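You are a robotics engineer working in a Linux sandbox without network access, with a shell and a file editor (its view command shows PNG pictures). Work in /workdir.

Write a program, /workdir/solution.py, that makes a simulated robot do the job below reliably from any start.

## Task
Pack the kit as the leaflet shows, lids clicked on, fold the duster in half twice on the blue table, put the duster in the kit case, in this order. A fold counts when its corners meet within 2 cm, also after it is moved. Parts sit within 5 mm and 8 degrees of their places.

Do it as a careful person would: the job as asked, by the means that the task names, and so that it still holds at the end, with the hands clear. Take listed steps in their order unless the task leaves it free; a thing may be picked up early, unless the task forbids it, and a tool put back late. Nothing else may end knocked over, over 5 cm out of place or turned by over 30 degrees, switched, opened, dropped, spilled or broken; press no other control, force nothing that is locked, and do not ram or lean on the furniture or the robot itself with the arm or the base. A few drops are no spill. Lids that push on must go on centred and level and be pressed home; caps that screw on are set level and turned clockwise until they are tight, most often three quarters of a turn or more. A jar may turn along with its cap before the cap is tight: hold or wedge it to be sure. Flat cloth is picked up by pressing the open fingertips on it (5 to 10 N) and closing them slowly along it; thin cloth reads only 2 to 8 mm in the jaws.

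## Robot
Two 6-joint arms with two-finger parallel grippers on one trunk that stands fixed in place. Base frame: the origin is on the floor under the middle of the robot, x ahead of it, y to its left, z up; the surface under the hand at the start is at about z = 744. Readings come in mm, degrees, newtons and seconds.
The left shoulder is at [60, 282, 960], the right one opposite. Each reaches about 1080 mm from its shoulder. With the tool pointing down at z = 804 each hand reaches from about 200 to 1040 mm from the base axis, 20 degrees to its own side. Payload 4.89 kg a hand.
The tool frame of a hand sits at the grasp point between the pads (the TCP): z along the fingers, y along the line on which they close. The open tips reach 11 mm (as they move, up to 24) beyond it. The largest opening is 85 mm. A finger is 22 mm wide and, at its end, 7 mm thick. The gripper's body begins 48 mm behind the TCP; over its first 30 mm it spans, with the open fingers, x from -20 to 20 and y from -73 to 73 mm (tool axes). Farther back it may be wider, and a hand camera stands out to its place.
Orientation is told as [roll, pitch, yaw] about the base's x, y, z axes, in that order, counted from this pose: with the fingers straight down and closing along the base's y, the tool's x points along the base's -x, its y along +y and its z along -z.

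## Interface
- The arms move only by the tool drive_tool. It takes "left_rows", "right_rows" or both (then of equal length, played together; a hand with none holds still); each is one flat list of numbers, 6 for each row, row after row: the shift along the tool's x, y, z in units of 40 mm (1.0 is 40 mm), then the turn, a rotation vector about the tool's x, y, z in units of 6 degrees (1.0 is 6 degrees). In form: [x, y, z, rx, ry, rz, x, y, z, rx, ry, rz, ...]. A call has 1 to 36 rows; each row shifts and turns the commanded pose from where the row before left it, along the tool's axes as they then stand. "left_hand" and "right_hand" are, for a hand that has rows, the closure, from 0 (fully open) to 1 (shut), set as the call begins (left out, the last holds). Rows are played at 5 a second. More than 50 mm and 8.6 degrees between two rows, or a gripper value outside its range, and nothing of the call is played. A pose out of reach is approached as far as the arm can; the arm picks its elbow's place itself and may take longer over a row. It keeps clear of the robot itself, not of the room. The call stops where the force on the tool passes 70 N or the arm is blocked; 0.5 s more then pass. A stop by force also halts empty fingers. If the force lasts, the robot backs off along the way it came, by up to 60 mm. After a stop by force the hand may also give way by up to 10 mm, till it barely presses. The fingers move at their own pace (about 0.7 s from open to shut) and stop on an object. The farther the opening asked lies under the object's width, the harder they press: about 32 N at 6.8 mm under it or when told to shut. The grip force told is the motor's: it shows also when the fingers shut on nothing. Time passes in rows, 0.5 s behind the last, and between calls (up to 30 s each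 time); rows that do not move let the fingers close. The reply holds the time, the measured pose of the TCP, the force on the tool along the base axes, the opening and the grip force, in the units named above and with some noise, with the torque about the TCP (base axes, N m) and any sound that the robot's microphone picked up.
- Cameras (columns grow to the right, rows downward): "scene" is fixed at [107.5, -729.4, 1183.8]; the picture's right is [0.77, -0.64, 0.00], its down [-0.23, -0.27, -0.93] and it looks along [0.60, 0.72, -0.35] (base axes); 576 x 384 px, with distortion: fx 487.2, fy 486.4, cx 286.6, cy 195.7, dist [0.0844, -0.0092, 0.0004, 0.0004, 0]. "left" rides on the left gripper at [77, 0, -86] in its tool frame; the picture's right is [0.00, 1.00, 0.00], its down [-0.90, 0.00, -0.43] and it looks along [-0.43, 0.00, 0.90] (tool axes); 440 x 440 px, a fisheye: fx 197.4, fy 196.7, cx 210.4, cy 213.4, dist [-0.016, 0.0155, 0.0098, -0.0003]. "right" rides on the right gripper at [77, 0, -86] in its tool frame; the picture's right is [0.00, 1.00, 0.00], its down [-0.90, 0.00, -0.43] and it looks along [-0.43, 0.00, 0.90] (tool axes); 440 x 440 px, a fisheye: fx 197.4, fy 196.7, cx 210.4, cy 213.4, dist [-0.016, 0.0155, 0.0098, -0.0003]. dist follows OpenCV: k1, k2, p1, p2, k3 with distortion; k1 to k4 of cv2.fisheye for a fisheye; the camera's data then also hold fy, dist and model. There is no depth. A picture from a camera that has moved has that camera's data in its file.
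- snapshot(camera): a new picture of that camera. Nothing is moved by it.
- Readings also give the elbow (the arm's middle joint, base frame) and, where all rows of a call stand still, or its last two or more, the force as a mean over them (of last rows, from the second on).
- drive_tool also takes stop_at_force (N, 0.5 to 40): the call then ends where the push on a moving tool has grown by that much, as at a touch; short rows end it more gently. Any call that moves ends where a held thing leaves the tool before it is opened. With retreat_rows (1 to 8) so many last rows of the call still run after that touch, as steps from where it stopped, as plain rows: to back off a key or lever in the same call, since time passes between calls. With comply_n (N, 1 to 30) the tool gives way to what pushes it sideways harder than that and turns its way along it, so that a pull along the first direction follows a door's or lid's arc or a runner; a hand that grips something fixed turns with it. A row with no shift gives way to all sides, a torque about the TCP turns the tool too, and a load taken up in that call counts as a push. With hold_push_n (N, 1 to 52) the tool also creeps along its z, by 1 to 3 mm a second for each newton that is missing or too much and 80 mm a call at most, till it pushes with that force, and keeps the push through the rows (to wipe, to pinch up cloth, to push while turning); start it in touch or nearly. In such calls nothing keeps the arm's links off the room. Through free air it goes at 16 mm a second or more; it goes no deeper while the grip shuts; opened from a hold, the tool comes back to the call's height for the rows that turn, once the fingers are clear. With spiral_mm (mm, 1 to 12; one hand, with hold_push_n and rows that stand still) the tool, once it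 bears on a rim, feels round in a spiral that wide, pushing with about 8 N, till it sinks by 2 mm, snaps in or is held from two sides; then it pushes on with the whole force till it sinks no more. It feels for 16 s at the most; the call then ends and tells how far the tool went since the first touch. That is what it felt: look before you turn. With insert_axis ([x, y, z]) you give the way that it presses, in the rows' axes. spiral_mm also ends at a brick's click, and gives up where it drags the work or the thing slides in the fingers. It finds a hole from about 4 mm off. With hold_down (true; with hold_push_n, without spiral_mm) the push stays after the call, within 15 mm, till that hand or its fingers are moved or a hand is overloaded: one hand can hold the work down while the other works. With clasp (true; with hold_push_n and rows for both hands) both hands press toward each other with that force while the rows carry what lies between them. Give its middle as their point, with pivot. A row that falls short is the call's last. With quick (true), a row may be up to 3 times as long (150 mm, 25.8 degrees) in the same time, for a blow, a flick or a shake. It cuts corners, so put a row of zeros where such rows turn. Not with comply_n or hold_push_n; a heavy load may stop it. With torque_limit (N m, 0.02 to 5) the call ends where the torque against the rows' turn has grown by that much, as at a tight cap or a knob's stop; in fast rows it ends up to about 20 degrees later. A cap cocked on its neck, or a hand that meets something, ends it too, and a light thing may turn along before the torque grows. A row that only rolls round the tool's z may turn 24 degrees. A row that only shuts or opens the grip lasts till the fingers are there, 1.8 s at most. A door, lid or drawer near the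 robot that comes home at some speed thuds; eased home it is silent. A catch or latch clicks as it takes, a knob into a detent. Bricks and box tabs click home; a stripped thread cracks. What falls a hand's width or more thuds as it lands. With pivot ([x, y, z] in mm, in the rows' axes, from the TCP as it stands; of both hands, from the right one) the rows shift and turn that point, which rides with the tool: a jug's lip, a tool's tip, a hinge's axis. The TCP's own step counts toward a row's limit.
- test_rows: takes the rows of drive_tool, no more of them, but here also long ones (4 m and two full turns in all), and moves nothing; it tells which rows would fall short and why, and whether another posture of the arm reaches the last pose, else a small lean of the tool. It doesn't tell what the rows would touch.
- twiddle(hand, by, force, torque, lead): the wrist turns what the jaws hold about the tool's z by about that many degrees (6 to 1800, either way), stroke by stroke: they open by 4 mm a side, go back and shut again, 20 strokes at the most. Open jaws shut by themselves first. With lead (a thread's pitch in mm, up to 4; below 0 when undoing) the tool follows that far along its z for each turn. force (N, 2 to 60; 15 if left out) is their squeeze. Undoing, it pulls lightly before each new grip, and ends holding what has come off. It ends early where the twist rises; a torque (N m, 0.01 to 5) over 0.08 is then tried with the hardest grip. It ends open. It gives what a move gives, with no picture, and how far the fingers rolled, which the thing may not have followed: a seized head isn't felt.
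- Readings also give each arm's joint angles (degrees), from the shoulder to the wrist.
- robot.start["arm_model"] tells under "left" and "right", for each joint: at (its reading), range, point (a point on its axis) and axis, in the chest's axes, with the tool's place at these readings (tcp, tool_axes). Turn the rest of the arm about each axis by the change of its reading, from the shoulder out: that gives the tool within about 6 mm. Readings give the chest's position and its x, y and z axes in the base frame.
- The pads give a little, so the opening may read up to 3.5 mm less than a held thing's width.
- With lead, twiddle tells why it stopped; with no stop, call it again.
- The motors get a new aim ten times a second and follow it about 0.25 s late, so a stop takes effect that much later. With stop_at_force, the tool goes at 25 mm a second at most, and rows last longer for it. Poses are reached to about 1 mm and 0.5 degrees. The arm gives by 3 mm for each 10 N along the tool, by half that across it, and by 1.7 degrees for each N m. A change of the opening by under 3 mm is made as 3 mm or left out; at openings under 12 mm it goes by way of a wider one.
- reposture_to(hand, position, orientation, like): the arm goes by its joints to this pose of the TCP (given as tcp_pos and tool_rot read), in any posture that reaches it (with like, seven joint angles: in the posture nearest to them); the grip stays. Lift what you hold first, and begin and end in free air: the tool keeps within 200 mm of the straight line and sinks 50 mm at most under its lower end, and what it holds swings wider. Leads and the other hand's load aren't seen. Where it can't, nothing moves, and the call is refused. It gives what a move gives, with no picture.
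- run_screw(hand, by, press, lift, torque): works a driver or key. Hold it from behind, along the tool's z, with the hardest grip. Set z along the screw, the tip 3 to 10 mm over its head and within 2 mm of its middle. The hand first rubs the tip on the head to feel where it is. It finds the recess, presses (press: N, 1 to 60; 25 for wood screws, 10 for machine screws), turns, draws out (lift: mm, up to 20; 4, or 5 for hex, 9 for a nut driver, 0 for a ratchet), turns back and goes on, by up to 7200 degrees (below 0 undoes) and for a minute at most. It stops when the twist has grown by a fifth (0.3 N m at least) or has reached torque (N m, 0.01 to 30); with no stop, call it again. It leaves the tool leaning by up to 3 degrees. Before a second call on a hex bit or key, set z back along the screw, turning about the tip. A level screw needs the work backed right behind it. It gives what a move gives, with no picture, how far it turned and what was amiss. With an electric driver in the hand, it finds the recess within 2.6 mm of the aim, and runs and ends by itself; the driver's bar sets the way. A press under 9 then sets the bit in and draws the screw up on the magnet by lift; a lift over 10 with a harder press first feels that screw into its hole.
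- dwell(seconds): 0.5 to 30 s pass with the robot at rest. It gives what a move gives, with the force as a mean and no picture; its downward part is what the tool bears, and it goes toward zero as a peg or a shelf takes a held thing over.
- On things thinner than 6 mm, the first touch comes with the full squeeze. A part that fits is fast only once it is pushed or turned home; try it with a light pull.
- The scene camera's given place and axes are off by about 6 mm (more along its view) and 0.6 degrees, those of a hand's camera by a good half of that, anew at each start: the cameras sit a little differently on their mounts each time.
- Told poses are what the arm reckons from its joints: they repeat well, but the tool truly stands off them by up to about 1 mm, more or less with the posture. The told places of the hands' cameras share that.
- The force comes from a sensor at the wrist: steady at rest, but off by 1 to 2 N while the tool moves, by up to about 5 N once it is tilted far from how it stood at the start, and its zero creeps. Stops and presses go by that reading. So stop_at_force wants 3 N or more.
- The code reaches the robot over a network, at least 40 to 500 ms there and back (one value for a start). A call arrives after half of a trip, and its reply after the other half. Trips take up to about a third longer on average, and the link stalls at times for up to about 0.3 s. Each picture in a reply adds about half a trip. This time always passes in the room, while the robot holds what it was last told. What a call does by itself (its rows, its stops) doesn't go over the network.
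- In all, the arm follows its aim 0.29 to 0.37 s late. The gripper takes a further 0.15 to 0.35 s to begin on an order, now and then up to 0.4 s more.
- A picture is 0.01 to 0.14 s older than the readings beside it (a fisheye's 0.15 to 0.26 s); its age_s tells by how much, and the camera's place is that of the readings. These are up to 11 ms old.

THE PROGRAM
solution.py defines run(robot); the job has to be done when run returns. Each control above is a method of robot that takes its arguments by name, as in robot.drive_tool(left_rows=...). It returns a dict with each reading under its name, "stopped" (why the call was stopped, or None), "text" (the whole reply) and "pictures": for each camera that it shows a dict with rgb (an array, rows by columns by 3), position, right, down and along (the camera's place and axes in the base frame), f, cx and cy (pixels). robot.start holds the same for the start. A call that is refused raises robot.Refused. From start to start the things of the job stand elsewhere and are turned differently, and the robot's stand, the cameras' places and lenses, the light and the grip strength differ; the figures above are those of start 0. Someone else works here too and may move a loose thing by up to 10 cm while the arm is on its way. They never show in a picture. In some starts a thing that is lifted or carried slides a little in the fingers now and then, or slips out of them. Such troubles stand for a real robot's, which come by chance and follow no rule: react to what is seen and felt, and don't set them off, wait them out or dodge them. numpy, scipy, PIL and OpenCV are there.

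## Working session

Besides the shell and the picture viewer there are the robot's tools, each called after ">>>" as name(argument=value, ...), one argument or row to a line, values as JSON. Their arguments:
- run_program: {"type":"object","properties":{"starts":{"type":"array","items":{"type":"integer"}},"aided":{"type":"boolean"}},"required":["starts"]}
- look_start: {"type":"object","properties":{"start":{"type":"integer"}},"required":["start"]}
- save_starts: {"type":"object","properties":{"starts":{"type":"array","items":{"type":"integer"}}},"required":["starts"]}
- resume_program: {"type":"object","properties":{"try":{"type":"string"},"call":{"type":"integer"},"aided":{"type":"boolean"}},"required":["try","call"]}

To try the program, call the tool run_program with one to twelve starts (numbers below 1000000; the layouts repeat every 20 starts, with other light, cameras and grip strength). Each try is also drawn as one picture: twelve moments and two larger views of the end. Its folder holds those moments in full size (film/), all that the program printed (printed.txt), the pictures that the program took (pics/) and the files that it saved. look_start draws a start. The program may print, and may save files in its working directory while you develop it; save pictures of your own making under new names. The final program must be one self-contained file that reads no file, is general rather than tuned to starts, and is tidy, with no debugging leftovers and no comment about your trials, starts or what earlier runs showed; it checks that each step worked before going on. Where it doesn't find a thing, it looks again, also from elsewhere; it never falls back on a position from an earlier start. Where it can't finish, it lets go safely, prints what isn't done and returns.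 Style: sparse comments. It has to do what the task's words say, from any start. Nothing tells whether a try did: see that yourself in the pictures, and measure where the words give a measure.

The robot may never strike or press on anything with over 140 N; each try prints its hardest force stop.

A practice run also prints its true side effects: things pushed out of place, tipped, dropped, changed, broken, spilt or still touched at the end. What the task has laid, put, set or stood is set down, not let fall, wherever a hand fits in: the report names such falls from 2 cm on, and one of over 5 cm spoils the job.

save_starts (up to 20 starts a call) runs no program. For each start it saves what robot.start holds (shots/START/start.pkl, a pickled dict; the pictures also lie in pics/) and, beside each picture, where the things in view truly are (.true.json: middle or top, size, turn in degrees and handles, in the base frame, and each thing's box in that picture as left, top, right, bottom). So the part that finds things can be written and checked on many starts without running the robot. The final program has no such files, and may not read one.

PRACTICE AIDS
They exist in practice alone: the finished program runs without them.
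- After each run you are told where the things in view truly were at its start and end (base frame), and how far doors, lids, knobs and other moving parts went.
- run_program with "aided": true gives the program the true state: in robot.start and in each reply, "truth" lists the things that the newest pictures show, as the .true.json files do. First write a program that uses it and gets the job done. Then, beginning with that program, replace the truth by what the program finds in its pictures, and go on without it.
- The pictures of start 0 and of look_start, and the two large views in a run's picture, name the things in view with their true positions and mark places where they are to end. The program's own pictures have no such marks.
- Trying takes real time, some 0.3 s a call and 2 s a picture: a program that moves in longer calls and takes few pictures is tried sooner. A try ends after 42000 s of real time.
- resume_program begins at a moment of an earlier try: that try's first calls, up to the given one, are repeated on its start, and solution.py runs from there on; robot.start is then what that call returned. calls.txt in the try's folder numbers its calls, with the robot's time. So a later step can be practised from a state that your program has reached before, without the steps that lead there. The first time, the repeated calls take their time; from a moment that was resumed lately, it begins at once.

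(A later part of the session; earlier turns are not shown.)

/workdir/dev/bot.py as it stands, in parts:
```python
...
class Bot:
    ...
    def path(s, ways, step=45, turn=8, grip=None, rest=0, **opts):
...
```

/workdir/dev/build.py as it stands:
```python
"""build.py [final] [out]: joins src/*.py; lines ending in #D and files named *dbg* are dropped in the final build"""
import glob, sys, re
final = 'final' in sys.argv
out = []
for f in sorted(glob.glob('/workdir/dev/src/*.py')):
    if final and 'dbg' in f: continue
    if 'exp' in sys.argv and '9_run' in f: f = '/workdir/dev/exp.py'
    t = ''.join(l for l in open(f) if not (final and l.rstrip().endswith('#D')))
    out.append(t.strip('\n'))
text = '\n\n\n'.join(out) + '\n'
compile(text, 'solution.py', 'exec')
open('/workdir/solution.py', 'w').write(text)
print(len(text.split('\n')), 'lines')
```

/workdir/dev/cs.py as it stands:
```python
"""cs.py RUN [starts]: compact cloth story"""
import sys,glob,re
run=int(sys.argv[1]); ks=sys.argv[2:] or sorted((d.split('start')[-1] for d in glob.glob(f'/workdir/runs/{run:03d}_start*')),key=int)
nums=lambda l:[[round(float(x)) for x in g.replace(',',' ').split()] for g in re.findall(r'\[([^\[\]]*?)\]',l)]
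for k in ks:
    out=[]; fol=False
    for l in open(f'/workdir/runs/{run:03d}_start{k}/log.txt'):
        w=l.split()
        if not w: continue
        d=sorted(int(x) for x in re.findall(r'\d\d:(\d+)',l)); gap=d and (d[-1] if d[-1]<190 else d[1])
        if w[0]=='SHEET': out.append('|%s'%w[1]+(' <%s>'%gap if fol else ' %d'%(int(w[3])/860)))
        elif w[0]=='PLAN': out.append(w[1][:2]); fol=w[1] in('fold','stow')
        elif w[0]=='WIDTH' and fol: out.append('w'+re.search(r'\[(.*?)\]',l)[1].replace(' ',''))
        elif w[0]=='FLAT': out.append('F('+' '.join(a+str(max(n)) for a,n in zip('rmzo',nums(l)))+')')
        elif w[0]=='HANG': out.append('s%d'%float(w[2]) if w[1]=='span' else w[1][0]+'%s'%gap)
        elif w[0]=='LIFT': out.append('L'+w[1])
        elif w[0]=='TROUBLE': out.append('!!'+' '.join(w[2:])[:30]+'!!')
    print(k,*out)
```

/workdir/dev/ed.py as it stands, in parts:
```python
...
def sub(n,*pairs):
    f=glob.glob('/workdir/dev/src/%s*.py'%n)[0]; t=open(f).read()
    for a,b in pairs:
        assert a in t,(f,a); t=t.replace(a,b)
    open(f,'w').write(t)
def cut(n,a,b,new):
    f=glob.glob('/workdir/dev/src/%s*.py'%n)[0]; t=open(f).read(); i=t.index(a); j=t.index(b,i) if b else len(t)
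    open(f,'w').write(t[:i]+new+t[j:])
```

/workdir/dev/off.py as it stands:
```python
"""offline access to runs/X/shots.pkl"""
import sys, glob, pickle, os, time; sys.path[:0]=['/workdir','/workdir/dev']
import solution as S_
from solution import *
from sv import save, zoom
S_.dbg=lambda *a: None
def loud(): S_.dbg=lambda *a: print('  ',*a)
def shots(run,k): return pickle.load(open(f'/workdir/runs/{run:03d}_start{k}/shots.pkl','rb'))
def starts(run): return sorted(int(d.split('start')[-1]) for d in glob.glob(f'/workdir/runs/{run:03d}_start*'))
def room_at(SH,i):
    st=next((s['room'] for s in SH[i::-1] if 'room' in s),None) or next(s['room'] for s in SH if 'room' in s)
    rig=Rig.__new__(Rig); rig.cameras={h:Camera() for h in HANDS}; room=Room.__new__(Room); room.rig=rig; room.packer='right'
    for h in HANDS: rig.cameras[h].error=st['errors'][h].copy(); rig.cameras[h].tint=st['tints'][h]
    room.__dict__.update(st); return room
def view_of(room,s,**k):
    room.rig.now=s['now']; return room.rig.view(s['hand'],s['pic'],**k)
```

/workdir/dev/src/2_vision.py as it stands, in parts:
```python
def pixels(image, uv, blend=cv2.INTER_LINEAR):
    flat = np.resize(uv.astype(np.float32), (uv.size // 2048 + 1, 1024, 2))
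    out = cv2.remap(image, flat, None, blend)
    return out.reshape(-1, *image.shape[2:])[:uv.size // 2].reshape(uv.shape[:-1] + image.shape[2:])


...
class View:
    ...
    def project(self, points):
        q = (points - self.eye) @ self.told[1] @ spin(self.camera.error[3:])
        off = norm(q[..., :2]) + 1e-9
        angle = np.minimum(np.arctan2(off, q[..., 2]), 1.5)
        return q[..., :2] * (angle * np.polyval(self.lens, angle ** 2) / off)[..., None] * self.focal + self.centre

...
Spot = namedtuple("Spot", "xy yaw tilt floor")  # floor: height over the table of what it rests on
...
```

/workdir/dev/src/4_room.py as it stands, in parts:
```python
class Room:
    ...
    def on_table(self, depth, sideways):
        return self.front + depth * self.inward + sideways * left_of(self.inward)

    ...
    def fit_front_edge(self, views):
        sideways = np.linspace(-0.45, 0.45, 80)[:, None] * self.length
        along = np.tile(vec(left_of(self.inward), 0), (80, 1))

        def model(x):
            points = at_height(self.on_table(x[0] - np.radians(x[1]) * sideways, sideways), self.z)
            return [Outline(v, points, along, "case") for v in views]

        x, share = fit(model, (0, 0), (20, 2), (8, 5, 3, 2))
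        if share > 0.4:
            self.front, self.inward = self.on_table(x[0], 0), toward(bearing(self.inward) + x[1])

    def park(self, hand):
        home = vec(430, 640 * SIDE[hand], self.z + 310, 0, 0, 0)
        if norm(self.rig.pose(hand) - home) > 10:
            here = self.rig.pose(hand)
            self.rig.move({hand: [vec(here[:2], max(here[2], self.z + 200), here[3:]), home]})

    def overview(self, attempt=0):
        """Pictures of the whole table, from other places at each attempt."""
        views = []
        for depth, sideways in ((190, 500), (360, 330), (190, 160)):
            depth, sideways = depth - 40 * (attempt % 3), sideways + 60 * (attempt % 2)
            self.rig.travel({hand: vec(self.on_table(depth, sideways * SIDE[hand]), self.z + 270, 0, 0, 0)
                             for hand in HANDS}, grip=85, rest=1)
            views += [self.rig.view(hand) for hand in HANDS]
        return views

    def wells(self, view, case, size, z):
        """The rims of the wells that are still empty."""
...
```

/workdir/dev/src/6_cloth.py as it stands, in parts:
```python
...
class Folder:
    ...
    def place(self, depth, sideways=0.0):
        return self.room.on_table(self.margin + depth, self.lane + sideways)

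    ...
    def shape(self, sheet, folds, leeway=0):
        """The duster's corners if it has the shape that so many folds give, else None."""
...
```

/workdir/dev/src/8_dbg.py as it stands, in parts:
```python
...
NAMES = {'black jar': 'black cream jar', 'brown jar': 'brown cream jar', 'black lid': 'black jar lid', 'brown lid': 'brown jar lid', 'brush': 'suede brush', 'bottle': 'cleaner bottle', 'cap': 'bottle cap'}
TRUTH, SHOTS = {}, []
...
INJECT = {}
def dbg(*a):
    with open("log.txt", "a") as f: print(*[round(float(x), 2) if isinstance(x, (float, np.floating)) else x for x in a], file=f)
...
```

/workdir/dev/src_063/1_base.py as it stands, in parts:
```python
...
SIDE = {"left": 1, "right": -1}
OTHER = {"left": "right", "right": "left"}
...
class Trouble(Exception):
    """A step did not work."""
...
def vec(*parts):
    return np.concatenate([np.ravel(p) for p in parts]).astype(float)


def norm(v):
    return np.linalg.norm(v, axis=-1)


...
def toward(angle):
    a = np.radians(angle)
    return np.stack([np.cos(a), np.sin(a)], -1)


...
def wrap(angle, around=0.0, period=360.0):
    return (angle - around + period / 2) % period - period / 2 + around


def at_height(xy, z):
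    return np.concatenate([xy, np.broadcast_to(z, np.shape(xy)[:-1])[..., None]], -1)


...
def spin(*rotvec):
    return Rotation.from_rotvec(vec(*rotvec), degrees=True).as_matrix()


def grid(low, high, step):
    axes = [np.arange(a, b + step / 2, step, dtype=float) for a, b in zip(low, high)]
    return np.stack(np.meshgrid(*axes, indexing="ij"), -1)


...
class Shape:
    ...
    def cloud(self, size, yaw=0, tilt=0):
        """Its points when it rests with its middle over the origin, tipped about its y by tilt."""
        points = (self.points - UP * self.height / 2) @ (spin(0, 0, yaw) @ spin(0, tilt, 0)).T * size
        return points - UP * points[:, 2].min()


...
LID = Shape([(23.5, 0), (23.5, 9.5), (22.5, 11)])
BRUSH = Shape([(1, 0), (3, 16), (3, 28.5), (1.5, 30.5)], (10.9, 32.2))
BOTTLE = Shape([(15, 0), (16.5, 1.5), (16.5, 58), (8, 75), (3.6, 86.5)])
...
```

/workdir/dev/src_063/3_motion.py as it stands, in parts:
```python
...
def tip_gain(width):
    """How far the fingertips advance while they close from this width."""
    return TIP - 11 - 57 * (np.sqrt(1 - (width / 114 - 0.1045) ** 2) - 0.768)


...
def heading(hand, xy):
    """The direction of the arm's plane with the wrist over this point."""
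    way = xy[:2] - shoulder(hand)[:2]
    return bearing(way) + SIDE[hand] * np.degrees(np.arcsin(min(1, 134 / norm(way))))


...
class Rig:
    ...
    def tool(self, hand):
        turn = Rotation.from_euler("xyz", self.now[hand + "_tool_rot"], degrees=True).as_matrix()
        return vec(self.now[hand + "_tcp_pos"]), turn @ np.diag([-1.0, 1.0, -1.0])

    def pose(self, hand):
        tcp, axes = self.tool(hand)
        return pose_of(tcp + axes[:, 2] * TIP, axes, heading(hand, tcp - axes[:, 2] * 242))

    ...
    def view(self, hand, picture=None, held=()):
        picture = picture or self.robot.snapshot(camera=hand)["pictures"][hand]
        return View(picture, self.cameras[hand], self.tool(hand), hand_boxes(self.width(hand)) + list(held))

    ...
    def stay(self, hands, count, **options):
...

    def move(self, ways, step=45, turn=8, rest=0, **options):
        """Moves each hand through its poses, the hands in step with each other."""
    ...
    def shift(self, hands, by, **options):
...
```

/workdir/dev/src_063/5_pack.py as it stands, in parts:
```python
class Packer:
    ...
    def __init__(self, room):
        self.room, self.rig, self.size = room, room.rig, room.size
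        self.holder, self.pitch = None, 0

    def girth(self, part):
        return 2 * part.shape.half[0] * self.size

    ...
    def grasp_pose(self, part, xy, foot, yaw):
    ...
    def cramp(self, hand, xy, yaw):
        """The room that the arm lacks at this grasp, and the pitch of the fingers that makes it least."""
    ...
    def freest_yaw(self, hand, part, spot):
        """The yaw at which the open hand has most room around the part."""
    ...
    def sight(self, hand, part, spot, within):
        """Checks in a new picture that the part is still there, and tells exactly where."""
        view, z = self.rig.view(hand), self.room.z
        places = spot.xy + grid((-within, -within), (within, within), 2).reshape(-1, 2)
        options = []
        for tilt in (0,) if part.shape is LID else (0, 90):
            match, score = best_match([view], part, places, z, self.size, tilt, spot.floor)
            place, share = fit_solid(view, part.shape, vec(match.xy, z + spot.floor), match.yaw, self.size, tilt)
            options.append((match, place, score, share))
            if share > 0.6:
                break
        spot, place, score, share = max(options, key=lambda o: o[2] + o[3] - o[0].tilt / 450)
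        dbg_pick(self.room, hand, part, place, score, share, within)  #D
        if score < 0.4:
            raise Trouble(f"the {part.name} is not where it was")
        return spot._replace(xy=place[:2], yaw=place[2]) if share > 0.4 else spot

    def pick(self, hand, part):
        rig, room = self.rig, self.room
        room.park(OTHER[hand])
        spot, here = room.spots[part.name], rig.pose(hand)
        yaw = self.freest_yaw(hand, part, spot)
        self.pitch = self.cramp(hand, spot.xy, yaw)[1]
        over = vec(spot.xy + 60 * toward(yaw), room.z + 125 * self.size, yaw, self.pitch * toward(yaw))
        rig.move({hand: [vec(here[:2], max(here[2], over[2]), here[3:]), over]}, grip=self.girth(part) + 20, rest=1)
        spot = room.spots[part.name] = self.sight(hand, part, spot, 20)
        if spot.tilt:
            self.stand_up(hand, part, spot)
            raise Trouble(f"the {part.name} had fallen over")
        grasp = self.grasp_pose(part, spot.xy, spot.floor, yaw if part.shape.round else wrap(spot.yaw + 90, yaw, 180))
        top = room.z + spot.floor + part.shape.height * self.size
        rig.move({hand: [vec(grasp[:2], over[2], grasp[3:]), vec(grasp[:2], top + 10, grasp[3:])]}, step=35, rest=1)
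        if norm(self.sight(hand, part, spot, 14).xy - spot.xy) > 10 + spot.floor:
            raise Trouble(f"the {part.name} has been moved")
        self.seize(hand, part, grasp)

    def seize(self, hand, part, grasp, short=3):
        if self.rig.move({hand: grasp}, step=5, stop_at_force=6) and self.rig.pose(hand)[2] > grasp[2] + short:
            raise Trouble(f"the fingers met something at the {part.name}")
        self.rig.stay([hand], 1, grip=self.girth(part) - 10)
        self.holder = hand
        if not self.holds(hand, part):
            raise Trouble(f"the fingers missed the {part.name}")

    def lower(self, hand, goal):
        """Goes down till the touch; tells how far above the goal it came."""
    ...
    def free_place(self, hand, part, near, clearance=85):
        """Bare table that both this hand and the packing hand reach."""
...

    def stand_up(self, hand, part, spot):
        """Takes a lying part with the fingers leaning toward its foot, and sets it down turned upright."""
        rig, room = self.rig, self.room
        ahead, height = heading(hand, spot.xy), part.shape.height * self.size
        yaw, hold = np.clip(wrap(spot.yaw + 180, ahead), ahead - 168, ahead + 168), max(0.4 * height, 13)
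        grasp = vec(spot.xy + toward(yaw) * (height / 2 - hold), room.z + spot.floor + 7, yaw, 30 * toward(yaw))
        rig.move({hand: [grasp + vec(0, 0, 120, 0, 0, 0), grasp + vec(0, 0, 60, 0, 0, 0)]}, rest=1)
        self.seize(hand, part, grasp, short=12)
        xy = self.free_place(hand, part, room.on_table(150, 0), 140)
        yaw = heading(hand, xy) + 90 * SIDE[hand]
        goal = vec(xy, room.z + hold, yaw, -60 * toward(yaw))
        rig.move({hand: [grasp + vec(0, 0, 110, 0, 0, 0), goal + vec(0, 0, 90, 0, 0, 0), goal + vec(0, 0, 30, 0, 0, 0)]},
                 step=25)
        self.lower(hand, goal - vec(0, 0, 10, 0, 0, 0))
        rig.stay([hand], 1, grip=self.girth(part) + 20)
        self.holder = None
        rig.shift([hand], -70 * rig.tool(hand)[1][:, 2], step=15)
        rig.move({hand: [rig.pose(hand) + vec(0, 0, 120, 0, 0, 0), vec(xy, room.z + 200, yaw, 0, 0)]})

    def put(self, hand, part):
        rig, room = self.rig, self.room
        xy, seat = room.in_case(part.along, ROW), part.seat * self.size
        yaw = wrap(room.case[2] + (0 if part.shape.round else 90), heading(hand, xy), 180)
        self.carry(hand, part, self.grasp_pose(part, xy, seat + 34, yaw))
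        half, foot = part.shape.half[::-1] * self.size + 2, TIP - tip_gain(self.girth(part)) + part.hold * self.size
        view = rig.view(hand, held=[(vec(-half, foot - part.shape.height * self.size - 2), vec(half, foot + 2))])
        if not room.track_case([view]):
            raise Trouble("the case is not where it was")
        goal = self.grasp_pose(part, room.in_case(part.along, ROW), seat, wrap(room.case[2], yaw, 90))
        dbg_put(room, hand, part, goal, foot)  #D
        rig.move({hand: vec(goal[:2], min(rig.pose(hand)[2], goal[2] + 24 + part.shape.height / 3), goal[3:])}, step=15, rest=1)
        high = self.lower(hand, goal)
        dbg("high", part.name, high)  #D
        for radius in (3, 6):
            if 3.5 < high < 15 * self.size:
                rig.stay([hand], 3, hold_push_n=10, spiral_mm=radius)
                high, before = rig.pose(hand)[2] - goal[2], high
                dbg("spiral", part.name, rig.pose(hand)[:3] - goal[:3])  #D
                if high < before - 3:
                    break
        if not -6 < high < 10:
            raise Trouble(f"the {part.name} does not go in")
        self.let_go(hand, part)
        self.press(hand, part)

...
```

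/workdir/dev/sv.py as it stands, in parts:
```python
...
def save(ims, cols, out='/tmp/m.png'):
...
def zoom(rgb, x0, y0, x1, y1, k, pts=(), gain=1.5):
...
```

```bash
cd /workdir; python3 dev/cs.py 65 | sed 's/L(14,((44,22,6),(0,24,5)))//g'; python3 dev/f3.py 65 | sed 's/(14,((44,22,6),(0,24,5)))//g'; grep -h "HANG pinched" runs/065*/log.txt | awk '{printf "%s ", $3; if (NR%2==0) printf "| "}'
```

```text
116 |0 29 dr |1 44 sp s135 |2 83 sp s-256 |3 100 F(r2 m5 z3 o4) fo w2.7,2.7 h6 |4 <4> fo  a4 p4 a4 p4 w5.1,6.5 h21 |5 <8> |6 <12> st w6.5 c12 u11 l12 |7 <9> !!DONE!! |8 <9> dr |9 37 sp s197 |10 53 sp s-155 |11 41 dr |12 33 sp s253 |13 47 sp s-179 |14 44 dr |15 32 sp s-102 |16 40 sp s109 |17 37 dr |18 37 sp s221 |19 45 sp s-181 |20 50 dr
122 |0 22 dr |1 48 sp s131 |2 61 sp s178 |3 79 sp s260 |4 100 F(r3 m4 z3 o3) fo w2.4,2.8 h15 |5 <7> fo  a6 p8 a8 p9 w4.8,4.4 h19 |6 <12> |7 <14> st w4.0 c13 u15 l16 |8 <11> !!DONE!! |9 <11> dr |10 69 sp s-256 |11 86 sp s254 |12 100 F(r2 m7 z3 o4) fo w2.4,2.8 h11 |13 <5> fo  a5 p20 a20 p28 w2.8,2.8 h97 |14 <95> dr |15 47 sp s244 |16 78 sp s252 |17 91 sp s-219 |18 95 sp s252 |19 100 F(r11 m7 z1 o7) |20 100 F(r6 m5 z1 o4) fo w2.4,2.8 h13
124 !!stopped in row 13 (right hand)!! |0 25 dr |1 43 sp s-228 |2 61 sp s230 |3 98 F(r8 m8 z7 o19) |4 98 F(r9 m11 z7 o22) sp s255 |5 99 F(r7 m6 z6 o9) fo w2.4,2.4 h23 |6 <24> fo  a24 p24 a24 p24 w3.6,4.4 h28 |7 <25> |8 <25> st w6.4 c21 u20 l21 |9 <23> !!DONE!! |10 <23> dr |11 63 sp !!the fingers missed the duster!! |12 61 sp s-91 |13 55 sp s-253 |14 99 F(r12 m23 z3 o31) sp s252 |15 100 F(r8 m12 z3 o11) |16 100 F(r4 m17 z3 o26) sp s252 |17 100 F(r11 m10 z3 o12) |18 101 F(r5 m15 z3 o24) sp s-258 |19 100 F(r6 m15 z4 o25) |20 101 F(r3 m15 z4 o28) sp s-259
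126 |0 24 dr |1 52 sp s254 |2 81 sp s161 |3 71 sp s259 |4 100 F(r0 m4 z2 o4) fo w2.5,2.8 h4 |5 <3> fo  a3 p3 a3 p2 w4.0,5.9 h17 |6 <8> |7 <11> st w6.5 c11 u11 l10 |8 <8> !!DONE!! |9 <8> dr |10 40 sp s-221 |11 38 sp s250 |12 83 sp s249 |13 89 sp s261 |14 100 F(r9 m4 z10 o5) |15 100 F(r3 m3 z4 o4) fo w2.8,2.5 h5 |16 <11> fo  a11 p10 a12 p10 w5.9,4.0 h29 |17 <13> |18 <16> st w4.7 c8 u8 l10 |19 <16>
128 !!jar the black jar is not where!! |0 24 dr |1 68 sp s235 |2 96 sp s241 |3 96 sp s260 |4 100 F(r8 m5 z3 o4) fo w2.5,2.5 h8 |5 <5> fo  a7 p5 a6 p6 w3.2,4.0 h15 |6 <12> |7 <12> st w4.0 c15 u15 l16 |8 <12> !!DONE!! |9 <12> dr |10 59 sp s152 |11 68 sp s252 |12 84 sp !!<run_path>.Slip: stopped in ro!! |13 22 dr |14 41 sp s-227 |15 94 sp s260 |16 100 F(r13 m5 z12 o3) |17 101 F(r12 m5 z12 o4) fo w2.9,2.9 h13 |18 <6> fo  a7 p6 a6 p4 w4.8,4.4 h24 |19 <16> |20 <16> st w4.0 c16 u17 l15
130 !!jar the black jar is not where!! |0 25 dr |1 50 sp s121 |2 64 sp s-252 |3 99 F(r5 m4 z5 o4) fo w2.4,2.4 h15 |4 <8> fo  a7 p7 a7 p7 w4.4,4.8 h18 |5 <13> |6 <14> |7 <16> st w4.4 c11 u11 l11 |8 <11> !!DONE!! |9 <11> dr |10 44 sp s-253 |11 44 sp s194 |12 43 dr |13 48 sp s266 |14 62 sp s-182 |15 93 sp s243 |16 96 sp s-257 |17 100 F(r5 m11 z2 o10) |18 100 F(r3 m12 z2 o15) sp s-256 |19 100 F(r9 m12 z2 o11) |20 100 F(r10 m11 z2 o12) sp s-259
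131 |0 31 dr |1 46 sp s130 |2 49 sp s-99 |3 48 dr |4 39 sp s134 |5 70 sp s-253 |6 98 F(r7 m8 z4 o4) |7 99 F(r5 m5 z4 o3) fo w2.4,2.4 h12 |8 <7> fo  a9 p6 a5 p3 w4.1,2.7 h19 |9 <31> dr |10 36 sp s192 |11 50 sp s-250 |12 98 F(r8 m4 z8 o3) |13 97 F(r6 m4 z5 o3) fo w2.4,2.7 h12 |14 <4> fo  a4 p2 a3 p2 w4.3,4.3 h16 |15 <17> |16 <17> st w4.1 c18 u18 l15 |17 <11>
132 !!jar stopped in row 6 (right ha!! !!lid stopped in row 6 (left han!! !!stopped in row 10 (left hand):!! !!the fingers met something at t!! !!the fingers met something at t!! !!the fingers met something at t!! !!the fingers met something at t!! !!the brush has been moved!! !!the fingers met something at t!! !!the fingers met something at t!! !!the fingers met something at t!!
134 !!jar stopped in row 9 (right ha!! !!jar the brown jar is not where!! |0 20 dr |1 42 sp s-179 |2 84 sp s215 |3 87 sp s259 |4 100 F(r30 m21 z24 o24) |5 101 F(r23 m11 z19 o14) sp s260 |6 100 F(r28 m11 z17 o13) |7 100 F(r32 m17 z16 o16) sp s258 |8 100 F(r22 m13 z15 o15) |9 101 F(r16 m11 z9 o12) sp s259 |10 100 F(r21 m10 z8 o11) |11 101 F(r21 m11 z8 o11) sp s255 |12 100 F(r16 m10 z8 o11) |13 101 F(r14 m10 z7 o11) sp s247 |14 96 sp s261 |15 100 F(r9 m7 z7 o5) |16 100 F(r8 m8 z7 o4) fo w2.3,2.3 h9 |17 <8> fo  a9 p8 a9 p8 w3.6,4.4 h22 |18 <15> |19 <16> st w4.4 c17 u17 l14 |20 <17>
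135 !!stopped in row 26 (right hand)!! !!the fingers missed the cap!! !!the cap does not go in!! !!the cap does not go in!! !!the cap does not go in!! !!the cap does not go in!! !!the cap does not go in!! !!the cap does not go in!! !!the cap does not go in!!
143 !!lid the brown lid is not where!! |0 25 dr |1 47 sp s189 |2 62 sp s248 |3 84 sp s228 |4 82 sp s263 |5 100 F(r4 m3 z5 o4) fo w2.9,2.9 h17 |6 <7> fo  a8 p7 a8 p10 w5.1,6.1 h24 |7 <9> |8 <10> st w6.5 c12 u12 l6 |9 <7> !!DONE!! |10 <7> dr |11 39 sp s297 |12 47 sp s-195 |13 65 sp s259 |14 97 sp s262 |15 100 F(r10 m5 z11 o4) |16 100 F(r12 m5 z11 o6) fo w2.5,2.9 h11 |17 <4> fo  a4 p4 a4 p4 w3.6,4.8 h27 |18 <7> |19 <7> st w6.1 c9 u8 l7 |20 <8>
161 |0 27 dr |1 49 sp s184 |2 79 sp s-218 |3 81 sp s261 |4 100 F(r5 m4 z5 o3) fo w2.3,2.3 h21 |5 <6> fo  a6 p6 a5 p5 w2.7,3.5 h35 |6 <11> |7 <13> st w4.3 c10 u10 l14 |8 <17> !!DONE!! |9 <17> dr |10 29 sp s102 |11 49 sp s257 |12 49 dr |13 33 sp s253 |14 48 sp s-148 |15 59 dr |16 58 sp s180 |17 61 sp s-162 |18 89 sp s253 |19 100 F(r14 m22 z15 o40) |20 100 F(r32 m17 z26 o22) sp s256
7 065/143/17  R f1   4   4 w [3.6, 4.8] hang   0   4   6 -10 along  -2   0   4  -2 across   1   0  -1  -1 z   4   5   6   9
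8 065/116/4  R f1   4   4 w [5.1, 6.5] hang   0   4   2  -7 along  -4   1   2   1 across   3   1  -4   0 z   0   1   2   7
8 065/126/5  R f1   3   3 w [4.0, 5.9] hang   1   4   4  -8 along  -4   0   4  -1 across   2   2  -2  -2 z   1   3   3   6
9 065/143/6  R f1   2   7 w [5.1, 6.1] hang   0   4   5  -8 along  -3  -1   4   0 across   3   2  -4  -2 z   2   3   3   6
11 065/161/5  R f1   4   6 w [2.7, 3.5] hang   3   3   5 -11 along   0  -1   5  -4 across  -1   3  -3   0 z   2   4   4  10
12 065/122/5  R f1   3   7 w [4.8, 4.4] hang  -1   2   3  -3 along  -6   1   5   0 across   4   0  -1  -4 z   1   1   2   8
12 065/128/5  R f1   5   5 w [3.2, 4.0] hang  -3   3   2  -3 along  -7   2   4   1 across   4   2  -1  -5 z   5   5   5   8
13 065/126/16  R f1   3  11 w [5.9, 4.0] hang   4   4   4 -12 along  -2   0   4  -2 across   2   2  -2  -1 z   2   4   5  15
13 065/130/4  R f1   3   8 w [4.4, 4.8] hang  -1   2   4  -6 along  -5  -1   5   0 across   3   4  -5  -2 z   0   1   3   7
15 065/134/17  R f1   8   8 w [3.6, 4.4] hang  -2   5   2  -4 along  -6   3   5  -2 across   7  -2   0  -6 z   2   6   7   9
16 065/128/18  R f1   2   6 w [4.8, 4.4] hang   3   6   6 -14 along  -3   5   6  -9 across   2  -1  -3   2 z   3   5   6  10
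17 065/131/14  R f1   3   4 w [4.3, 4.3] hang  -3   2   2   0 along  -8   1   4   3 across   7  -1   0  -5 z   0   1   3   4
25 065/124/6  R f1   9  24 w [3.6, 4.4] hang  -2   7   6 -11 along  -3   6   8 -10 across   7   3   4 -14 z   2   4   6   7
31 065/131/8  R f1   2   7 w [4.1, 2.7] hang  -6   6   4  -4 along -12   7   4   0 across  14 -11  -1  -2 z   0   1   3   5
95 065/122/13  R f1   3   5 w [2.8, 2.8] hang -29  25  26 -23 along -35  24  25 -14 across  46 -29 -29  12 z   1   4   6   1
4.4 6.5 | 4.0 4.4 | 2.0 2.8 | 6.8 4.4 | 4.0 5.9 | 4.0 4.0 | 6.5 4.0 | 6.1 4.4 | 3.6 4.8 | 4.1 2.7 | 4.3 4.3 | 7.3 4.4 | 4.4 6.1 | 4.0 4.8 | 3.5 3.5 | 
```

```bash
cd /workdir; awk '/PICK left brush/{p=1} p' runs/065_start132/log.txt | cut -c1-210 | grep -v "^  #" | head -48; echo; awk '/PICK right cap|PICK left cap/{p=1} p' runs/065_start135/log.txt | cut -c1-210 | grep -E "^[A-Za-z]|stopped" | head -36
```

```text
PICK left brush [1.4  0.99] 0.99 0.94
    309.9 l [743.7, 567.5, 797.7] [0.1, -0.1, -22.0] F[0.3, -0.4, 0.5] w48.0
PICK left brush [-3.51  0.56] 0.81 0.91
    311.9 stop_at_f=6.00 l [743.1, 566.9, 773.9] [0.1, -0.1, -22.0] F[0.0, -0.7, 0.4] w48.0
    313.3 left_hand=0.78 l [742.6, 567.4, 774.0] [0.1, -0.2, -22.5] F[0.2, -0.8, 0.2] w28.5
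    315.9 l [753.5, 429.4, 844.8] [0.3, 0.0, -10.4] F[0.2, 0.2, 0.0] w17.9 stopped in row 10 (left hand): the held thing left the tool; the commanded pose is now the measured one
TROUBLE brush stopped in row 10 (left hand): the held thing left the tool; the commanded pose is now the measured one
    317.2 l [753.8, 429.4, 956.9] [0.2, 0.0, -10.4] F[0.7, -0.1, -0.3] w17.9 r [428.4, -637.6, 1066.5] [-0.2, 0.0, -0.2] F[0.2, 0.5, 0.1] w0.0
    319.9 left_hand=0.00 right_han=0.00 l [590.6, 670.1, 1026.8] [0.0, -0.1, 0.1] F[0.2, -0.2, 0.3] w84.6 r [719.9, -442.1, 1026.9] [0.0, 0.1, -0.2] F[0.4, 0.4, 0.2] w85.0
    322.2 left_hand=0.00 right_han=0.00 l [779.6, 520.2, 1025.5] [0.0, 0.0, 0.1] F[-0.1, 0.0, 0.6] w84.6 r [868.7, -254.1, 1026.9] [0.1, 0.0, 0.2] F[0.2, 0.1, 0.0] w85.0
    324.6 left_hand=0.00 right_han=0.00 l [629.8, 332.9, 1027.0] [0.0, -0.1, 0.1] F[0.4, 0.2, -0.2] w84.6 r [681.2, -104.6, 1026.0] [0.1, -0.1, 0.2] F[0.0, 0.2, 0.1] w85.0
track [ 1.26 -0.26  0.19] 0.8
SURVEY dz -0.92 case [-0.37  0.28] 0.19 ds -0.15 front [ 6.11 -1.34] 0.6 719.13 1309.72 parts [2, 1, 4]
LOST brush true tilt 85 foot -0.08 casegap 350.8 [(2, 0, 0, 0.61), (2, 90, 0, 0.6), (589, 90, 20, 0.39), (585, 0, 20, 0.38)]
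    346.4 r [427.9, -639.0, 1068.7] [-0.3, -0.2, -0.1] F[0.3, 0.6, 0.0] w85.0
    349.5 left_hand=0.43 l [778.1, 403.9, 883.6] [-0.2, 0.2, -49.6] F[0.0, -0.7, 0.6] w48.0
PICK left brush [0.86 1.31] 0.65 0.75
    354.2 l [736.3, 444.3, 820.4] [-0.2, -30.0, 39.7] F[0.6, -0.1, 1.3] w48.0
    356.8 stop_at_f=6.00 l [736.5, 444.1, 785.0] [0.0, -29.9, 39.6] F[0.4, -0.7, 3.2] w48.0 stopped in row 10 (left hand): the force on the tool changed by as much as was asked; the commanded pose now l
TROUBLE brush the fingers met something at the brush
    358.3 l [735.6, 443.5, 953.7] [0.2, -30.1, 39.5] F[0.6, -0.2, 1.0] w48.0 r [427.9, -638.9, 1068.9] [-0.4, -0.1, -0.1] F[-0.1, 0.6, 0.4] w85.0
    361.0 left_hand=0.00 right_han=0.00 l [558.9, 605.7, 1026.3] [-0.1, -0.1, 0.0] F[0.1, -0.7, -0.3] w84.6 r [673.7, -387.1, 1027.1] [0.1, -0.3, 0.0] F[0.1, 0.3, 0.1] w85.0
    363.4 left_hand=0.00 right_han=0.00 l [747.0, 456.0, 1026.3] [0.0, 0.0, 0.0] F[-0.3, -0.5, 0.2] w84.6 r [822.4, -200.0, 1025.0] [-0.1, -0.1, -0.1] F[-0.5, 0.4, 0.0] w85.0
    365.8 left_hand=0.00 right_han=0.00 l [598.0, 268.6, 1027.4] [0.0, -0.1, 0.1] F[0.4, -0.1, 0.3] w84.6 r [634.2, -49.8, 1028.6] [-0.1, 0.5, -0.1] F[0.1, 0.3, -0.2] w85.0
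track [-0.03  0.21  0.24] 0.79
SURVEY dz -0.92 case [-0.4   0.49] 0.24 ds -0.15 front [ 6.11 -1.34] 0.6 719.13 1309.72 parts [2, 1, 5]
LOST brush true tilt 85 foot -0.08 casegap 350.55 [(2, 0, 0, 0.65), (2, 90, 0, 0.64), (183, 0, 0, 0.42), (177, 90, 0, 0.37)]
    388.9 r [432.1, -641.3, 1063.8] [0.2, -0.2, 0.4] F[0.2, 0.4, 0.4] w85.0
    392.2 left_hand=0.43 l [778.3, 403.6, 883.9] [0.0, 0.4, -49.8] F[-0.1, -0.4, 0.3] w48.0
PICK left brush [0.56 1.25] 0.67 0.79
    396.8 l [736.4, 444.1, 820.1] [-0.4, -30.0, 39.2] F[0.1, 0.0, 1.5] w48.0
    399.3 stop_at_f=6.00 l [736.5, 443.9, 785.2] [0.1, -29.8, 38.9] F[0.0, -0.7, 1.7] w48.0 stopped in row 10 (left hand): the force on the tool changed by as much as was asked; the commanded pose now l
TROUBLE brush the fingers met something at the brush
    400.8 l [736.3, 443.6, 953.9] [0.1, -29.9, 38.9] F[0.4, -0.2, 1.1] w48.0 r [432.5, -641.0, 1063.9] [0.0, -0.1, 0.4] F[0.4, 0.5, 0.1] w85.0
    403.5 left_hand=0.00 right_han=0.00 l [629.6, 674.8, 1026.2] [0.0, -0.2, 0.4] F[-0.1, -0.7, -0.1] w84.6 r [759.9, -437.2, 1025.6] [0.1, 0.1, -0.1] F[-0.1, 0.2, 0.1] w85.0
    405.9 left_hand=0.00 right_han=0.00 l [819.4, 524.3, 1025.3] [0.1, -0.1, -0.1] F[-0.4, -0.4, 0.0] w84.6 r [907.7, -249.3, 1027.1] [-0.2, -1.1, 0.2] F[0.2, 0.1, 0.0] w85.0
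    408.3 left_hand=0.00 right_han=0.00 l [669.4, 337.0, 1028.5] [-0.2, 0.0, -0.1] F[0.4, -0.1, -0.3] w85.0 r [720.7, -101.2, 1027.1] [0.0, 0.0, 0.1] F[0.1, 0.3, 0.2] w85.0
track [0.28 0.23 0.21] 0.84
SURVEY dz -0.92 case [-0.12  0.72] 0.21 ds -0.15 front [ 6.11 -1.34] 0.6 719.13 1309.72 parts [2, 4, 4]
LOST brush true tilt 85 foot -0.08 casegap 350.37 [(2, 0, 0, 0.61), (2, 90, 0, 0.58)]
    429.7 r [428.7, -639.7, 1064.5] [0.1, 0.0, 0.1] F[0.1, 0.5, -0.1] w85.0
    432.9 left_hand=0.43 l [779.3, 403.3, 884.0] [0.1, 0.2, -50.0] F[-0.4, -0.5, 0.3] w48.0
PICK left brush [0.65 2.08] 0.64 0.73
    437.5 l [736.4, 444.2, 820.5] [0.1, -29.6, 38.7] F[0.3, -0.3, 1.6] w48.0
    440.2 stop_at_f=6.00 l [736.5, 444.0, 785.3] [-0.1, -30.0, 38.8] F[-0.3, -0.5, 2.6] w48.0 stopped in row 10 (left hand): the force on the tool changed by as much as was asked; the commanded pose now l
TROUBLE brush the fingers met something at the brush
    441.7 l [735.7, 443.9, 953.0] [-0.3, -29.9, 38.9] F[0.6, -0.3, 1.0] w48.0 r [429.4, -639.4, 1064.8] [0.0, 0.1, 0.1] F[0.2, 0.2, -0.1] w85.0
    444.6 left_hand=0.00 right_han=0.00 l [598.3, 610.7, 1027.5] [0.2, -0.1, -0.1] F[0.2, -0.5, 0.0] w85.0 r [713.3, -382.4, 1026.5] [0.0, 0.1, 0.2] F[0.1, 0.2, 0.1] w85.0

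PICK right cap [-0.89 -0.08] 0.99 1.0
PICK right cap [-1.99  0.05] 0.92 0.91
    389.3 r [626.4, -295.1, 793.0] [0.6, -0.3, 63.0] F[-0.3, -0.5, 0.5] w16.8 stopped in row 26 (right hand): the held thing left the tool; the commanded pose is now the measured one
TROUBLE cap stopped in row 26 (right hand): the held thing left the tool; the commanded pose is now the measured one
track [ 1.47 -0.42  1.36] 0.69
SURVEY dz -1.7 case [-0.21  0.25] 0.36 ds 0.15 front [ 5.93 -2.3 ] 0.44 715.29 1306.23 parts [0]
LOST cap true tilt 87 foot -3.3 casegap 112.07 [(0, 90, 0, 0.78), (0, 0, 0, 0.71)]
PICK right cap [0.57 0.02] 0.79 0.6
PICK right cap [-1.41  0.35] 0.94 1.0
TROUBLE cap the fingers missed the cap
track [-0.17 -0.33  1.38] 0.66
SURVEY dz -1.7 case [-0.38 -0.08] 0.38 ds 0.15 front [ 5.93 -2.3 ] 0.44 715.29 1306.23 parts [9]
LOST cap true tilt 180 foot 1.7 casegap 94.25 [(5, 90, 0, 0.69), (9, 0, 0, 0.51), (144, 90, 23, 0.42), (110, 0, 23, 0.38)]
PICK right cap [ 0.22 -0.04] 0.66 0.9
PICK right cap [-1.32 -0.08] 0.71 0.96
track [ 0.98 -0.04 -0.12] 0.77
HELD cap [-0.02  0.09 -2.86] 180
    483.3 stop_at_f=4.00 r [678.5, -446.8, 884.6] [0.0, 0.2, 70.2] F[0.1, -0.5, 1.9] w26.4 stopped in row 7 (right hand): the force on the tool changed by as much as was asked; the commanded pose now l
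high cap 18.72
TROUBLE cap the cap does not go in
    492.1 stop_at_f=4.00 r [671.9, -309.6, 772.5] [0.0, -0.1, -2.2] F[-0.2, -0.5, 1.7] w26.0 stopped in row 18 (right hand): the force on the tool changed by as much as was asked; the commanded pose now 
track [-0.67  0.32  1.3 ] 0.75
SURVEY dz -1.7 case [-0.08  0.19] 0.3 ds 0.15 front [ 5.93 -2.3 ] 0.44 715.29 1306.23 parts [3]
LOST cap true tilt 180 foot 1.7 casegap 93.43 [(3, 0, 0, 0.59), (3, 90, 0, 0.57), (112, 90, 23, 0.39), (112, 0, 23, 0.37)]
PICK right cap [-0.01 -0.1 ] 0.61 0.96
PICK right cap [-1.74  0.39] 0.69 0.96
track [ 0.64 -0.35  0.03] 0.7
HELD cap [-0.82  0.17 -1.97] 180
    543.7 stop_at_f=4.00 r [678.9, -446.4, 884.5] [0.3, 0.0, 70.5] F[-0.3, -0.9, 1.8] w26.0 stopped in row 7 (right hand): the force on the tool changed by as much as was asked; the commanded pose now l
high cap 18.62
TROUBLE cap the cap does not go in
    552.3 stop_at_f=4.00 r [775.6, -355.6, 772.6] [0.1, -0.1, -5.8] F[-0.2, -0.6, 2.5] w25.2 stopped in row 18 (right hand): the force on the tool changed by as much as was asked; the commanded pose now 
track [-1.05  0.1   1.24] 0.7
SURVEY dz -1.7 case [-0.5  -0.06] 0.24 ds 0.15 front [ 5.93 -2.3 ] 0.44 715.29 1306.23 parts [6]
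LOST cap true tilt 180 foot 1.7 casegap 87.11 [(6, 0, 0, 0.82), (2, 90, 0, 0.81), (142, 90, 0, 0.44), (142, 0, 0, 0.38)]
PICK right cap [-0.23 -0.42] 0.56 0.83
```

```bash
cd /workdir/dev; cat > /tmp/t.py <<'E'
import sys; sys.path.insert(0,'/workdir/dev')
from off import *
ims=[]
for k,name in ((132,'brush'),(135,'cap')):
    SH=shots(65,k); n=0
    for i,s in enumerate(SH):
        if s['tag'] in('pick','near','put') and s['part']==name and n<8:
            room=room_at(SH,i); v=view_of(room,s); t=s['T'][S_.NAMES[name]]; u=v.project(vec(t['centre'])); n+=1
            im=zoom(s['pic']['rgb'],u[0]-60,u[1]-60,u[0]+60,u[1]+60,3,gain=1.2); cv2.putText(im,'%d #%d %s tilt %s'%(k,i,s['tag'],t.get('tilt')),(2,14),0,.5,(255,255,255)); ims.append(im)
    print(t)
save(ims,4)
E
python3 /tmp/t.py
```

```text
{'name': 'suede brush', 'centre': [745.0, 450.0, 747.0], 'size': [28.0, 72.0, 31.0], 'yaw': 39.0, 'tilt': 85, 'foot_top_z': [732.0, 763.0]}
{'name': 'bottle cap', 'centre': [672.0, -310.0, 758.0], 'size': [27.0, 27.0, 25.0], 'yaw': 164.0, 'tilt': 180, 'foot_top_z': [745.0, 770.0]}
```

View /tmp/m.png

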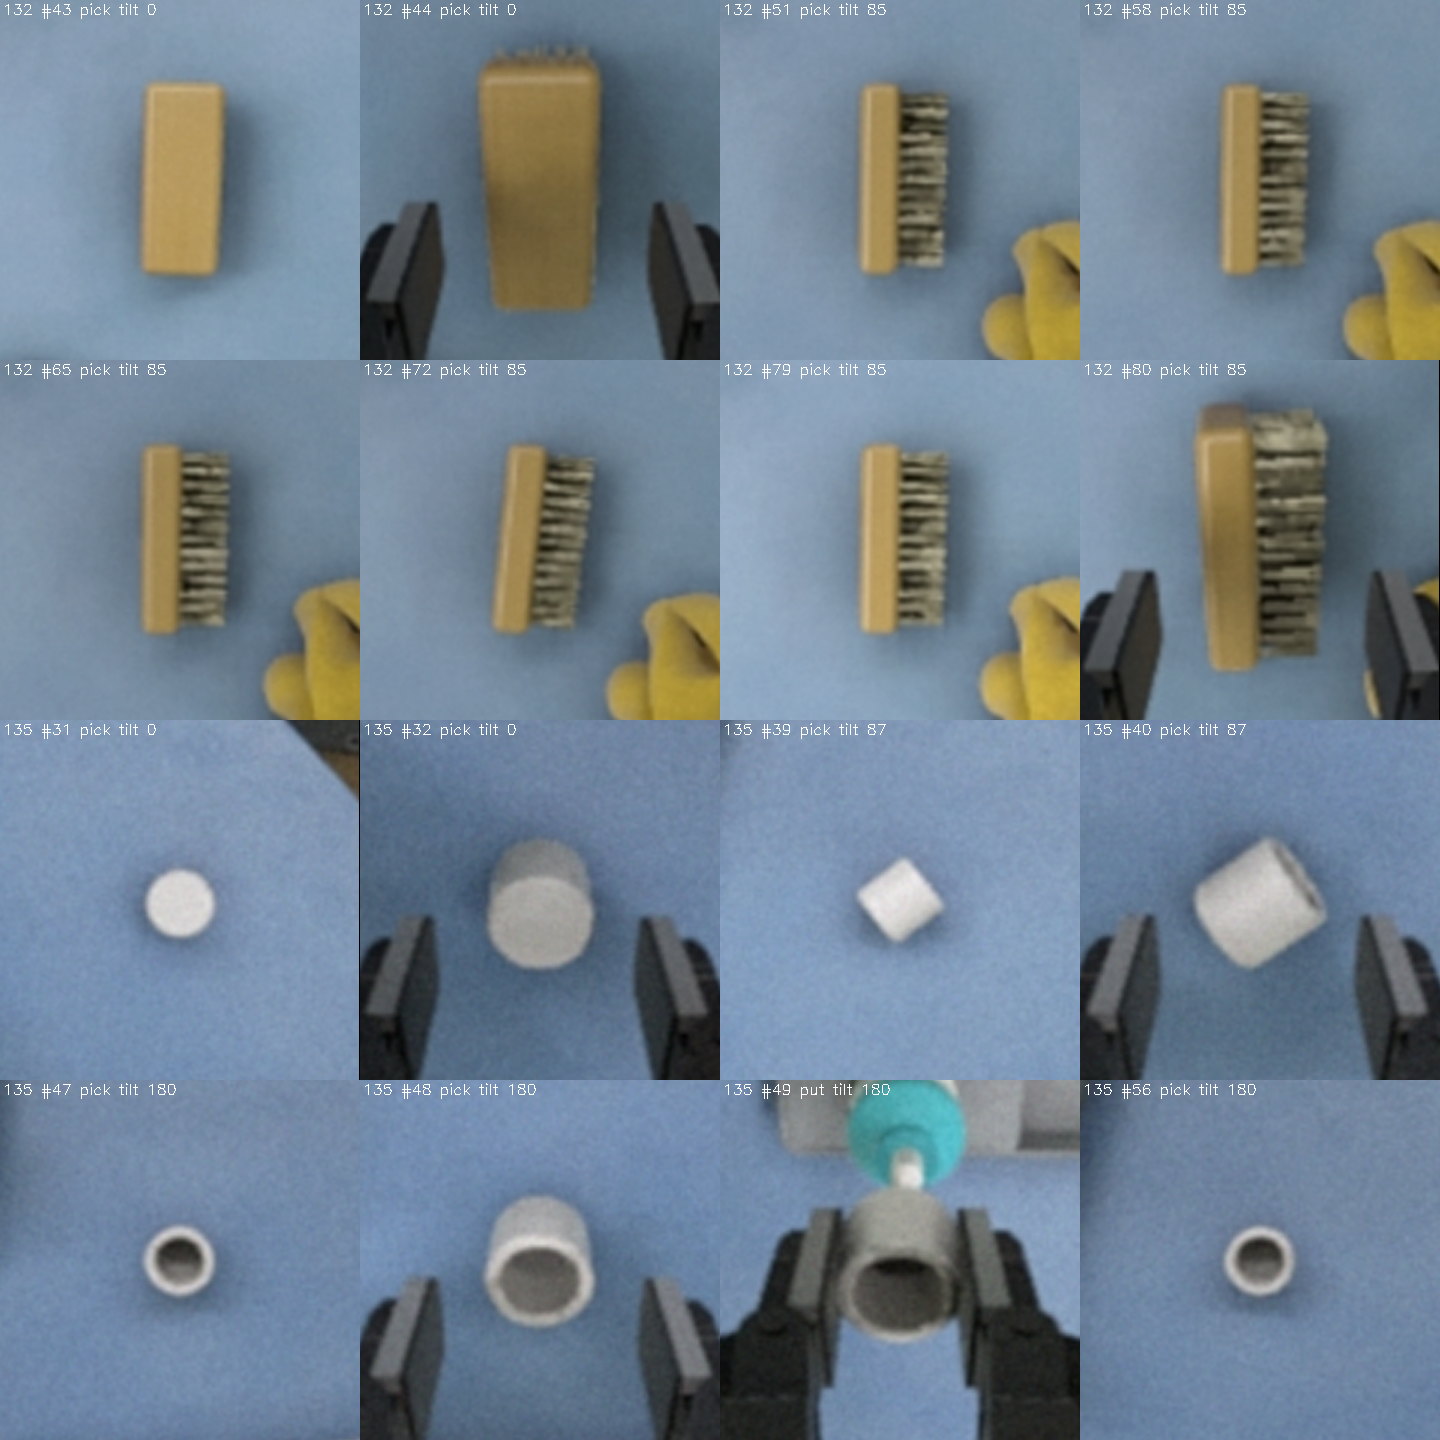

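```bash
cd /workdir/dev; cp -r src src_065; python3 - <<'E'
from ed import *
sub('5',
('self.holder, self.pitch = None, 0\n','self.holder, self.pitch, self.by_ends = None, 0, False\n'),
('return 2 * part.shape.half[0] * self.size','return 2 * part.shape.half[int(self.by_ends)] * self.size'),
('''            if share > 0.6:
                break
''','''            if share > 0.85 or part.shape is BRUSH:
                break
'''),
('''        return spot._replace(xy=place[:2], yaw=place[2]) if share > 0.4 else spot
''','''        if share > 0.4:
            match = match._replace(xy=place[:2], yaw=place[2])
        if part.shape is BOTTLE:
            return match
        return match._replace(yaw=wrap(match.yaw, spot.yaw, 180)) if match.tilt else self.which_way_up(view, part, match)

    def which_way_up(self, view, part, spot):
        """Reads from a part's upper face what its outline does not tell."""
        top, half = self.room.z + spot.floor + part.shape.height * self.size, part.shape.half * self.size
        if part.shape is BRUSH:
            lines = grid((-0.55, -0.8), (0.55, 0.8), 0.022)[[0, -1]] * half @ spin(0, 0, spot.yaw)[:2, :2].T
            light = pixels(view.light, view.project(at_height(spot.xy + lines, top)))
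            rough = (light - ndimage.gaussian_filter1d(light, 6)).std(1)
            bristles = rough > 0.06
            dbg_face(part, rough)  #D
            return spot._replace(yaw=spot.yaw + 180 * bristles[1], tilt=90 * bristles.sum())
        rings = np.arange(0.3, 0.95, 0.05)[:, None, None] * half * toward(np.arange(0, 360, 10))
        light = np.median(pixels(view.light, view.project(at_height(spot.xy + rings, top))), 1)
        return spot._replace(tilt=180 * (dbg_face(part, light - light[0]) > 150))  #D
'''),
('spot, place, score, share = max(options','match, place, score, share = max(options'),
)
cut('5','    def pick(self','    def seize','''    def come_over(self, hand, part):
        """Takes the open hand over the part; tells how it lies and the pose in which to grasp it."""
        rig, room = self.rig, self.room
        spot, here, self.by_ends = room.spots[part.name], rig.pose(hand), False
        yaw = self.freest_yaw(hand, part, spot)
        self.pitch = self.cramp(hand, spot.xy, yaw)[1]
        over = vec(spot.xy + 60 * toward(yaw), room.z + 125 * self.size, yaw, self.pitch * toward(yaw))
        rig.move({hand: [vec(here[:2], max(here[2], over[2]), here[3:]), over]}, grip=self.girth(part) + 20, rest=1)
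        spot = room.spots[part.name] = self.sight(hand, part, spot, 20)
        spot = tumble(part, spot)  #D
        grasp = self.grasp_pose(part, spot.xy, spot.floor, yaw if part.shape.round else wrap(spot.yaw + 90, yaw, 180))
        if not spot.tilt:
            top = room.z + spot.floor + part.shape.height * self.size
            rig.move({hand: [vec(grasp[:2], over[2], grasp[3:]), vec(grasp[:2], top + 10, grasp[3:])]}, step=35, rest=1)
            if norm(self.sight(hand, part, spot, 14).xy - spot.xy) > 10 + spot.floor:
                raise Trouble(f"the {part.name} has been moved")
        return spot, grasp

    def pick(self, hand, part):
        self.room.park(OTHER[hand])
        for _ in range(6):
            spot, grasp = self.come_over(hand, part)
            if not spot.tilt:
                return self.seize(hand, part, grasp)
            self.turn_over(hand, part, spot, grasp[3] if spot.tilt == 180 and part.shape.round else spot.yaw + 180)
        raise Trouble(f"the {part.name} could not be stood up")

''')
cut('5','    def stand_up','    def put(','''    def turn_over(self, hand, part, spot, yaw):
        """Sets a fallen part down on the side that faces this way; a lid is leant further, so that it tips over."""
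        rig, room, ahead = self.rig, self.room, heading(hand, spot.xy)
        length, further = np.ptp(part.shape.cloud(self.size, 0, spot.tilt)[:, 0]), 13 * (part.shape is LID)
        yaw, hold = np.clip(wrap(yaw, ahead), ahead - 168, ahead + 168), max(0.4 * length, 13)
        self.by_ends = True
        beyond = tip_gain(self.girth(part))

        def leaning(xy, z, lean):
            cos, sin = toward(lean)
            return vec(xy + beyond * sin * toward(yaw), room.z + z - beyond * cos, yaw, lean * toward(yaw))

        grasp = leaning(spot.xy + toward(yaw) * (length / 2 - hold), spot.floor + 9, 30 + further)
        rig.move({hand: [grasp + vec(0, 0, 120, 0, 0, 0), grasp + vec(0, 0, 60, 0, 0, 0)]}, grip=self.girth(part) + 20, rest=1)
        self.seize(hand, part, grasp, short=12)
        xy = self.free_place(hand, part, room.on_table(150, 0), 140)
        yaw = heading(hand, xy) + 90 * SIDE[hand]
        goal = leaning(xy, hold, -60 - further)
        rig.move({hand: [grasp + vec(0, 0, 110, 0, 0, 0), goal + vec(0, 0, 90, 0, 0, 0), goal + vec(0, 0, 30, 0, 0, 0)]},
                 step=25)
        self.lower(hand, goal - vec(0, 0, 10, 0, 0, 0))
        rig.stay([hand], 1, grip=self.girth(part) + 20)
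        self.holder = None
        rig.shift([hand], -70 * rig.tool(hand)[1][:, 2], step=15)
        rig.move({hand: [rig.pose(hand) + vec(0, 0, 120, 0, 0, 0), vec(xy, room.z + 200, yaw, 0, 0)]})
        room.spots[part.name] = Spot(xy + (8 + further) * toward(yaw), yaw + 180, spot.tilt - 90, 0.0)

''')
open('/workdir/dev/src/8_dbg.py','a').write('''def dbg_face(part, values):
    t = TRUTH[NAMES[part.name]].get('tilt') if TRUTH else -1; dbg('FACE', part.name, t, values); return t
def tumble(part, spot):
    todo = INJECT.get(part.name)
    if not todo: return spot
    dbg('TUMBLE', part.name); INJECT[part.name] -= 1
    return spot._replace(tilt=180) if not spot.tilt else spot._replace(yaw=spot.yaw + 180)
''')
E
cat > /tmp/t.py <<'E'
import sys; sys.path.insert(0,'/workdir/dev')
from off import *
ims=[]
for k in (116,122,124,126):
    SH=shots(65,k); done=set()
    for i,s in enumerate(SH):
        if s['tag']=='pick' and s['part'] not in done and s['part'][-3:] in('jar','lid'):
            name=s['part']; done.add(name)
            room=room_at(SH,i); v=view_of(room,s); t=s['T'][S_.NAMES[name]]; u=v.project(vec(t['centre']))
            ims.append(zoom(s['pic']['rgb'],u[0]-35,u[1]-35,u[0]+35,u[1]+35,3,gain=1.6))
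save(ims,8)
E
python3 build.py; python3 /tmp/t.py; grep -l "had fallen over" ../runs/*/log.txt
```

```text
1805 lines
../runs/026_start41/log.txt
../runs/026_start49/log.txt
../runs/046_start80/log.txt
```

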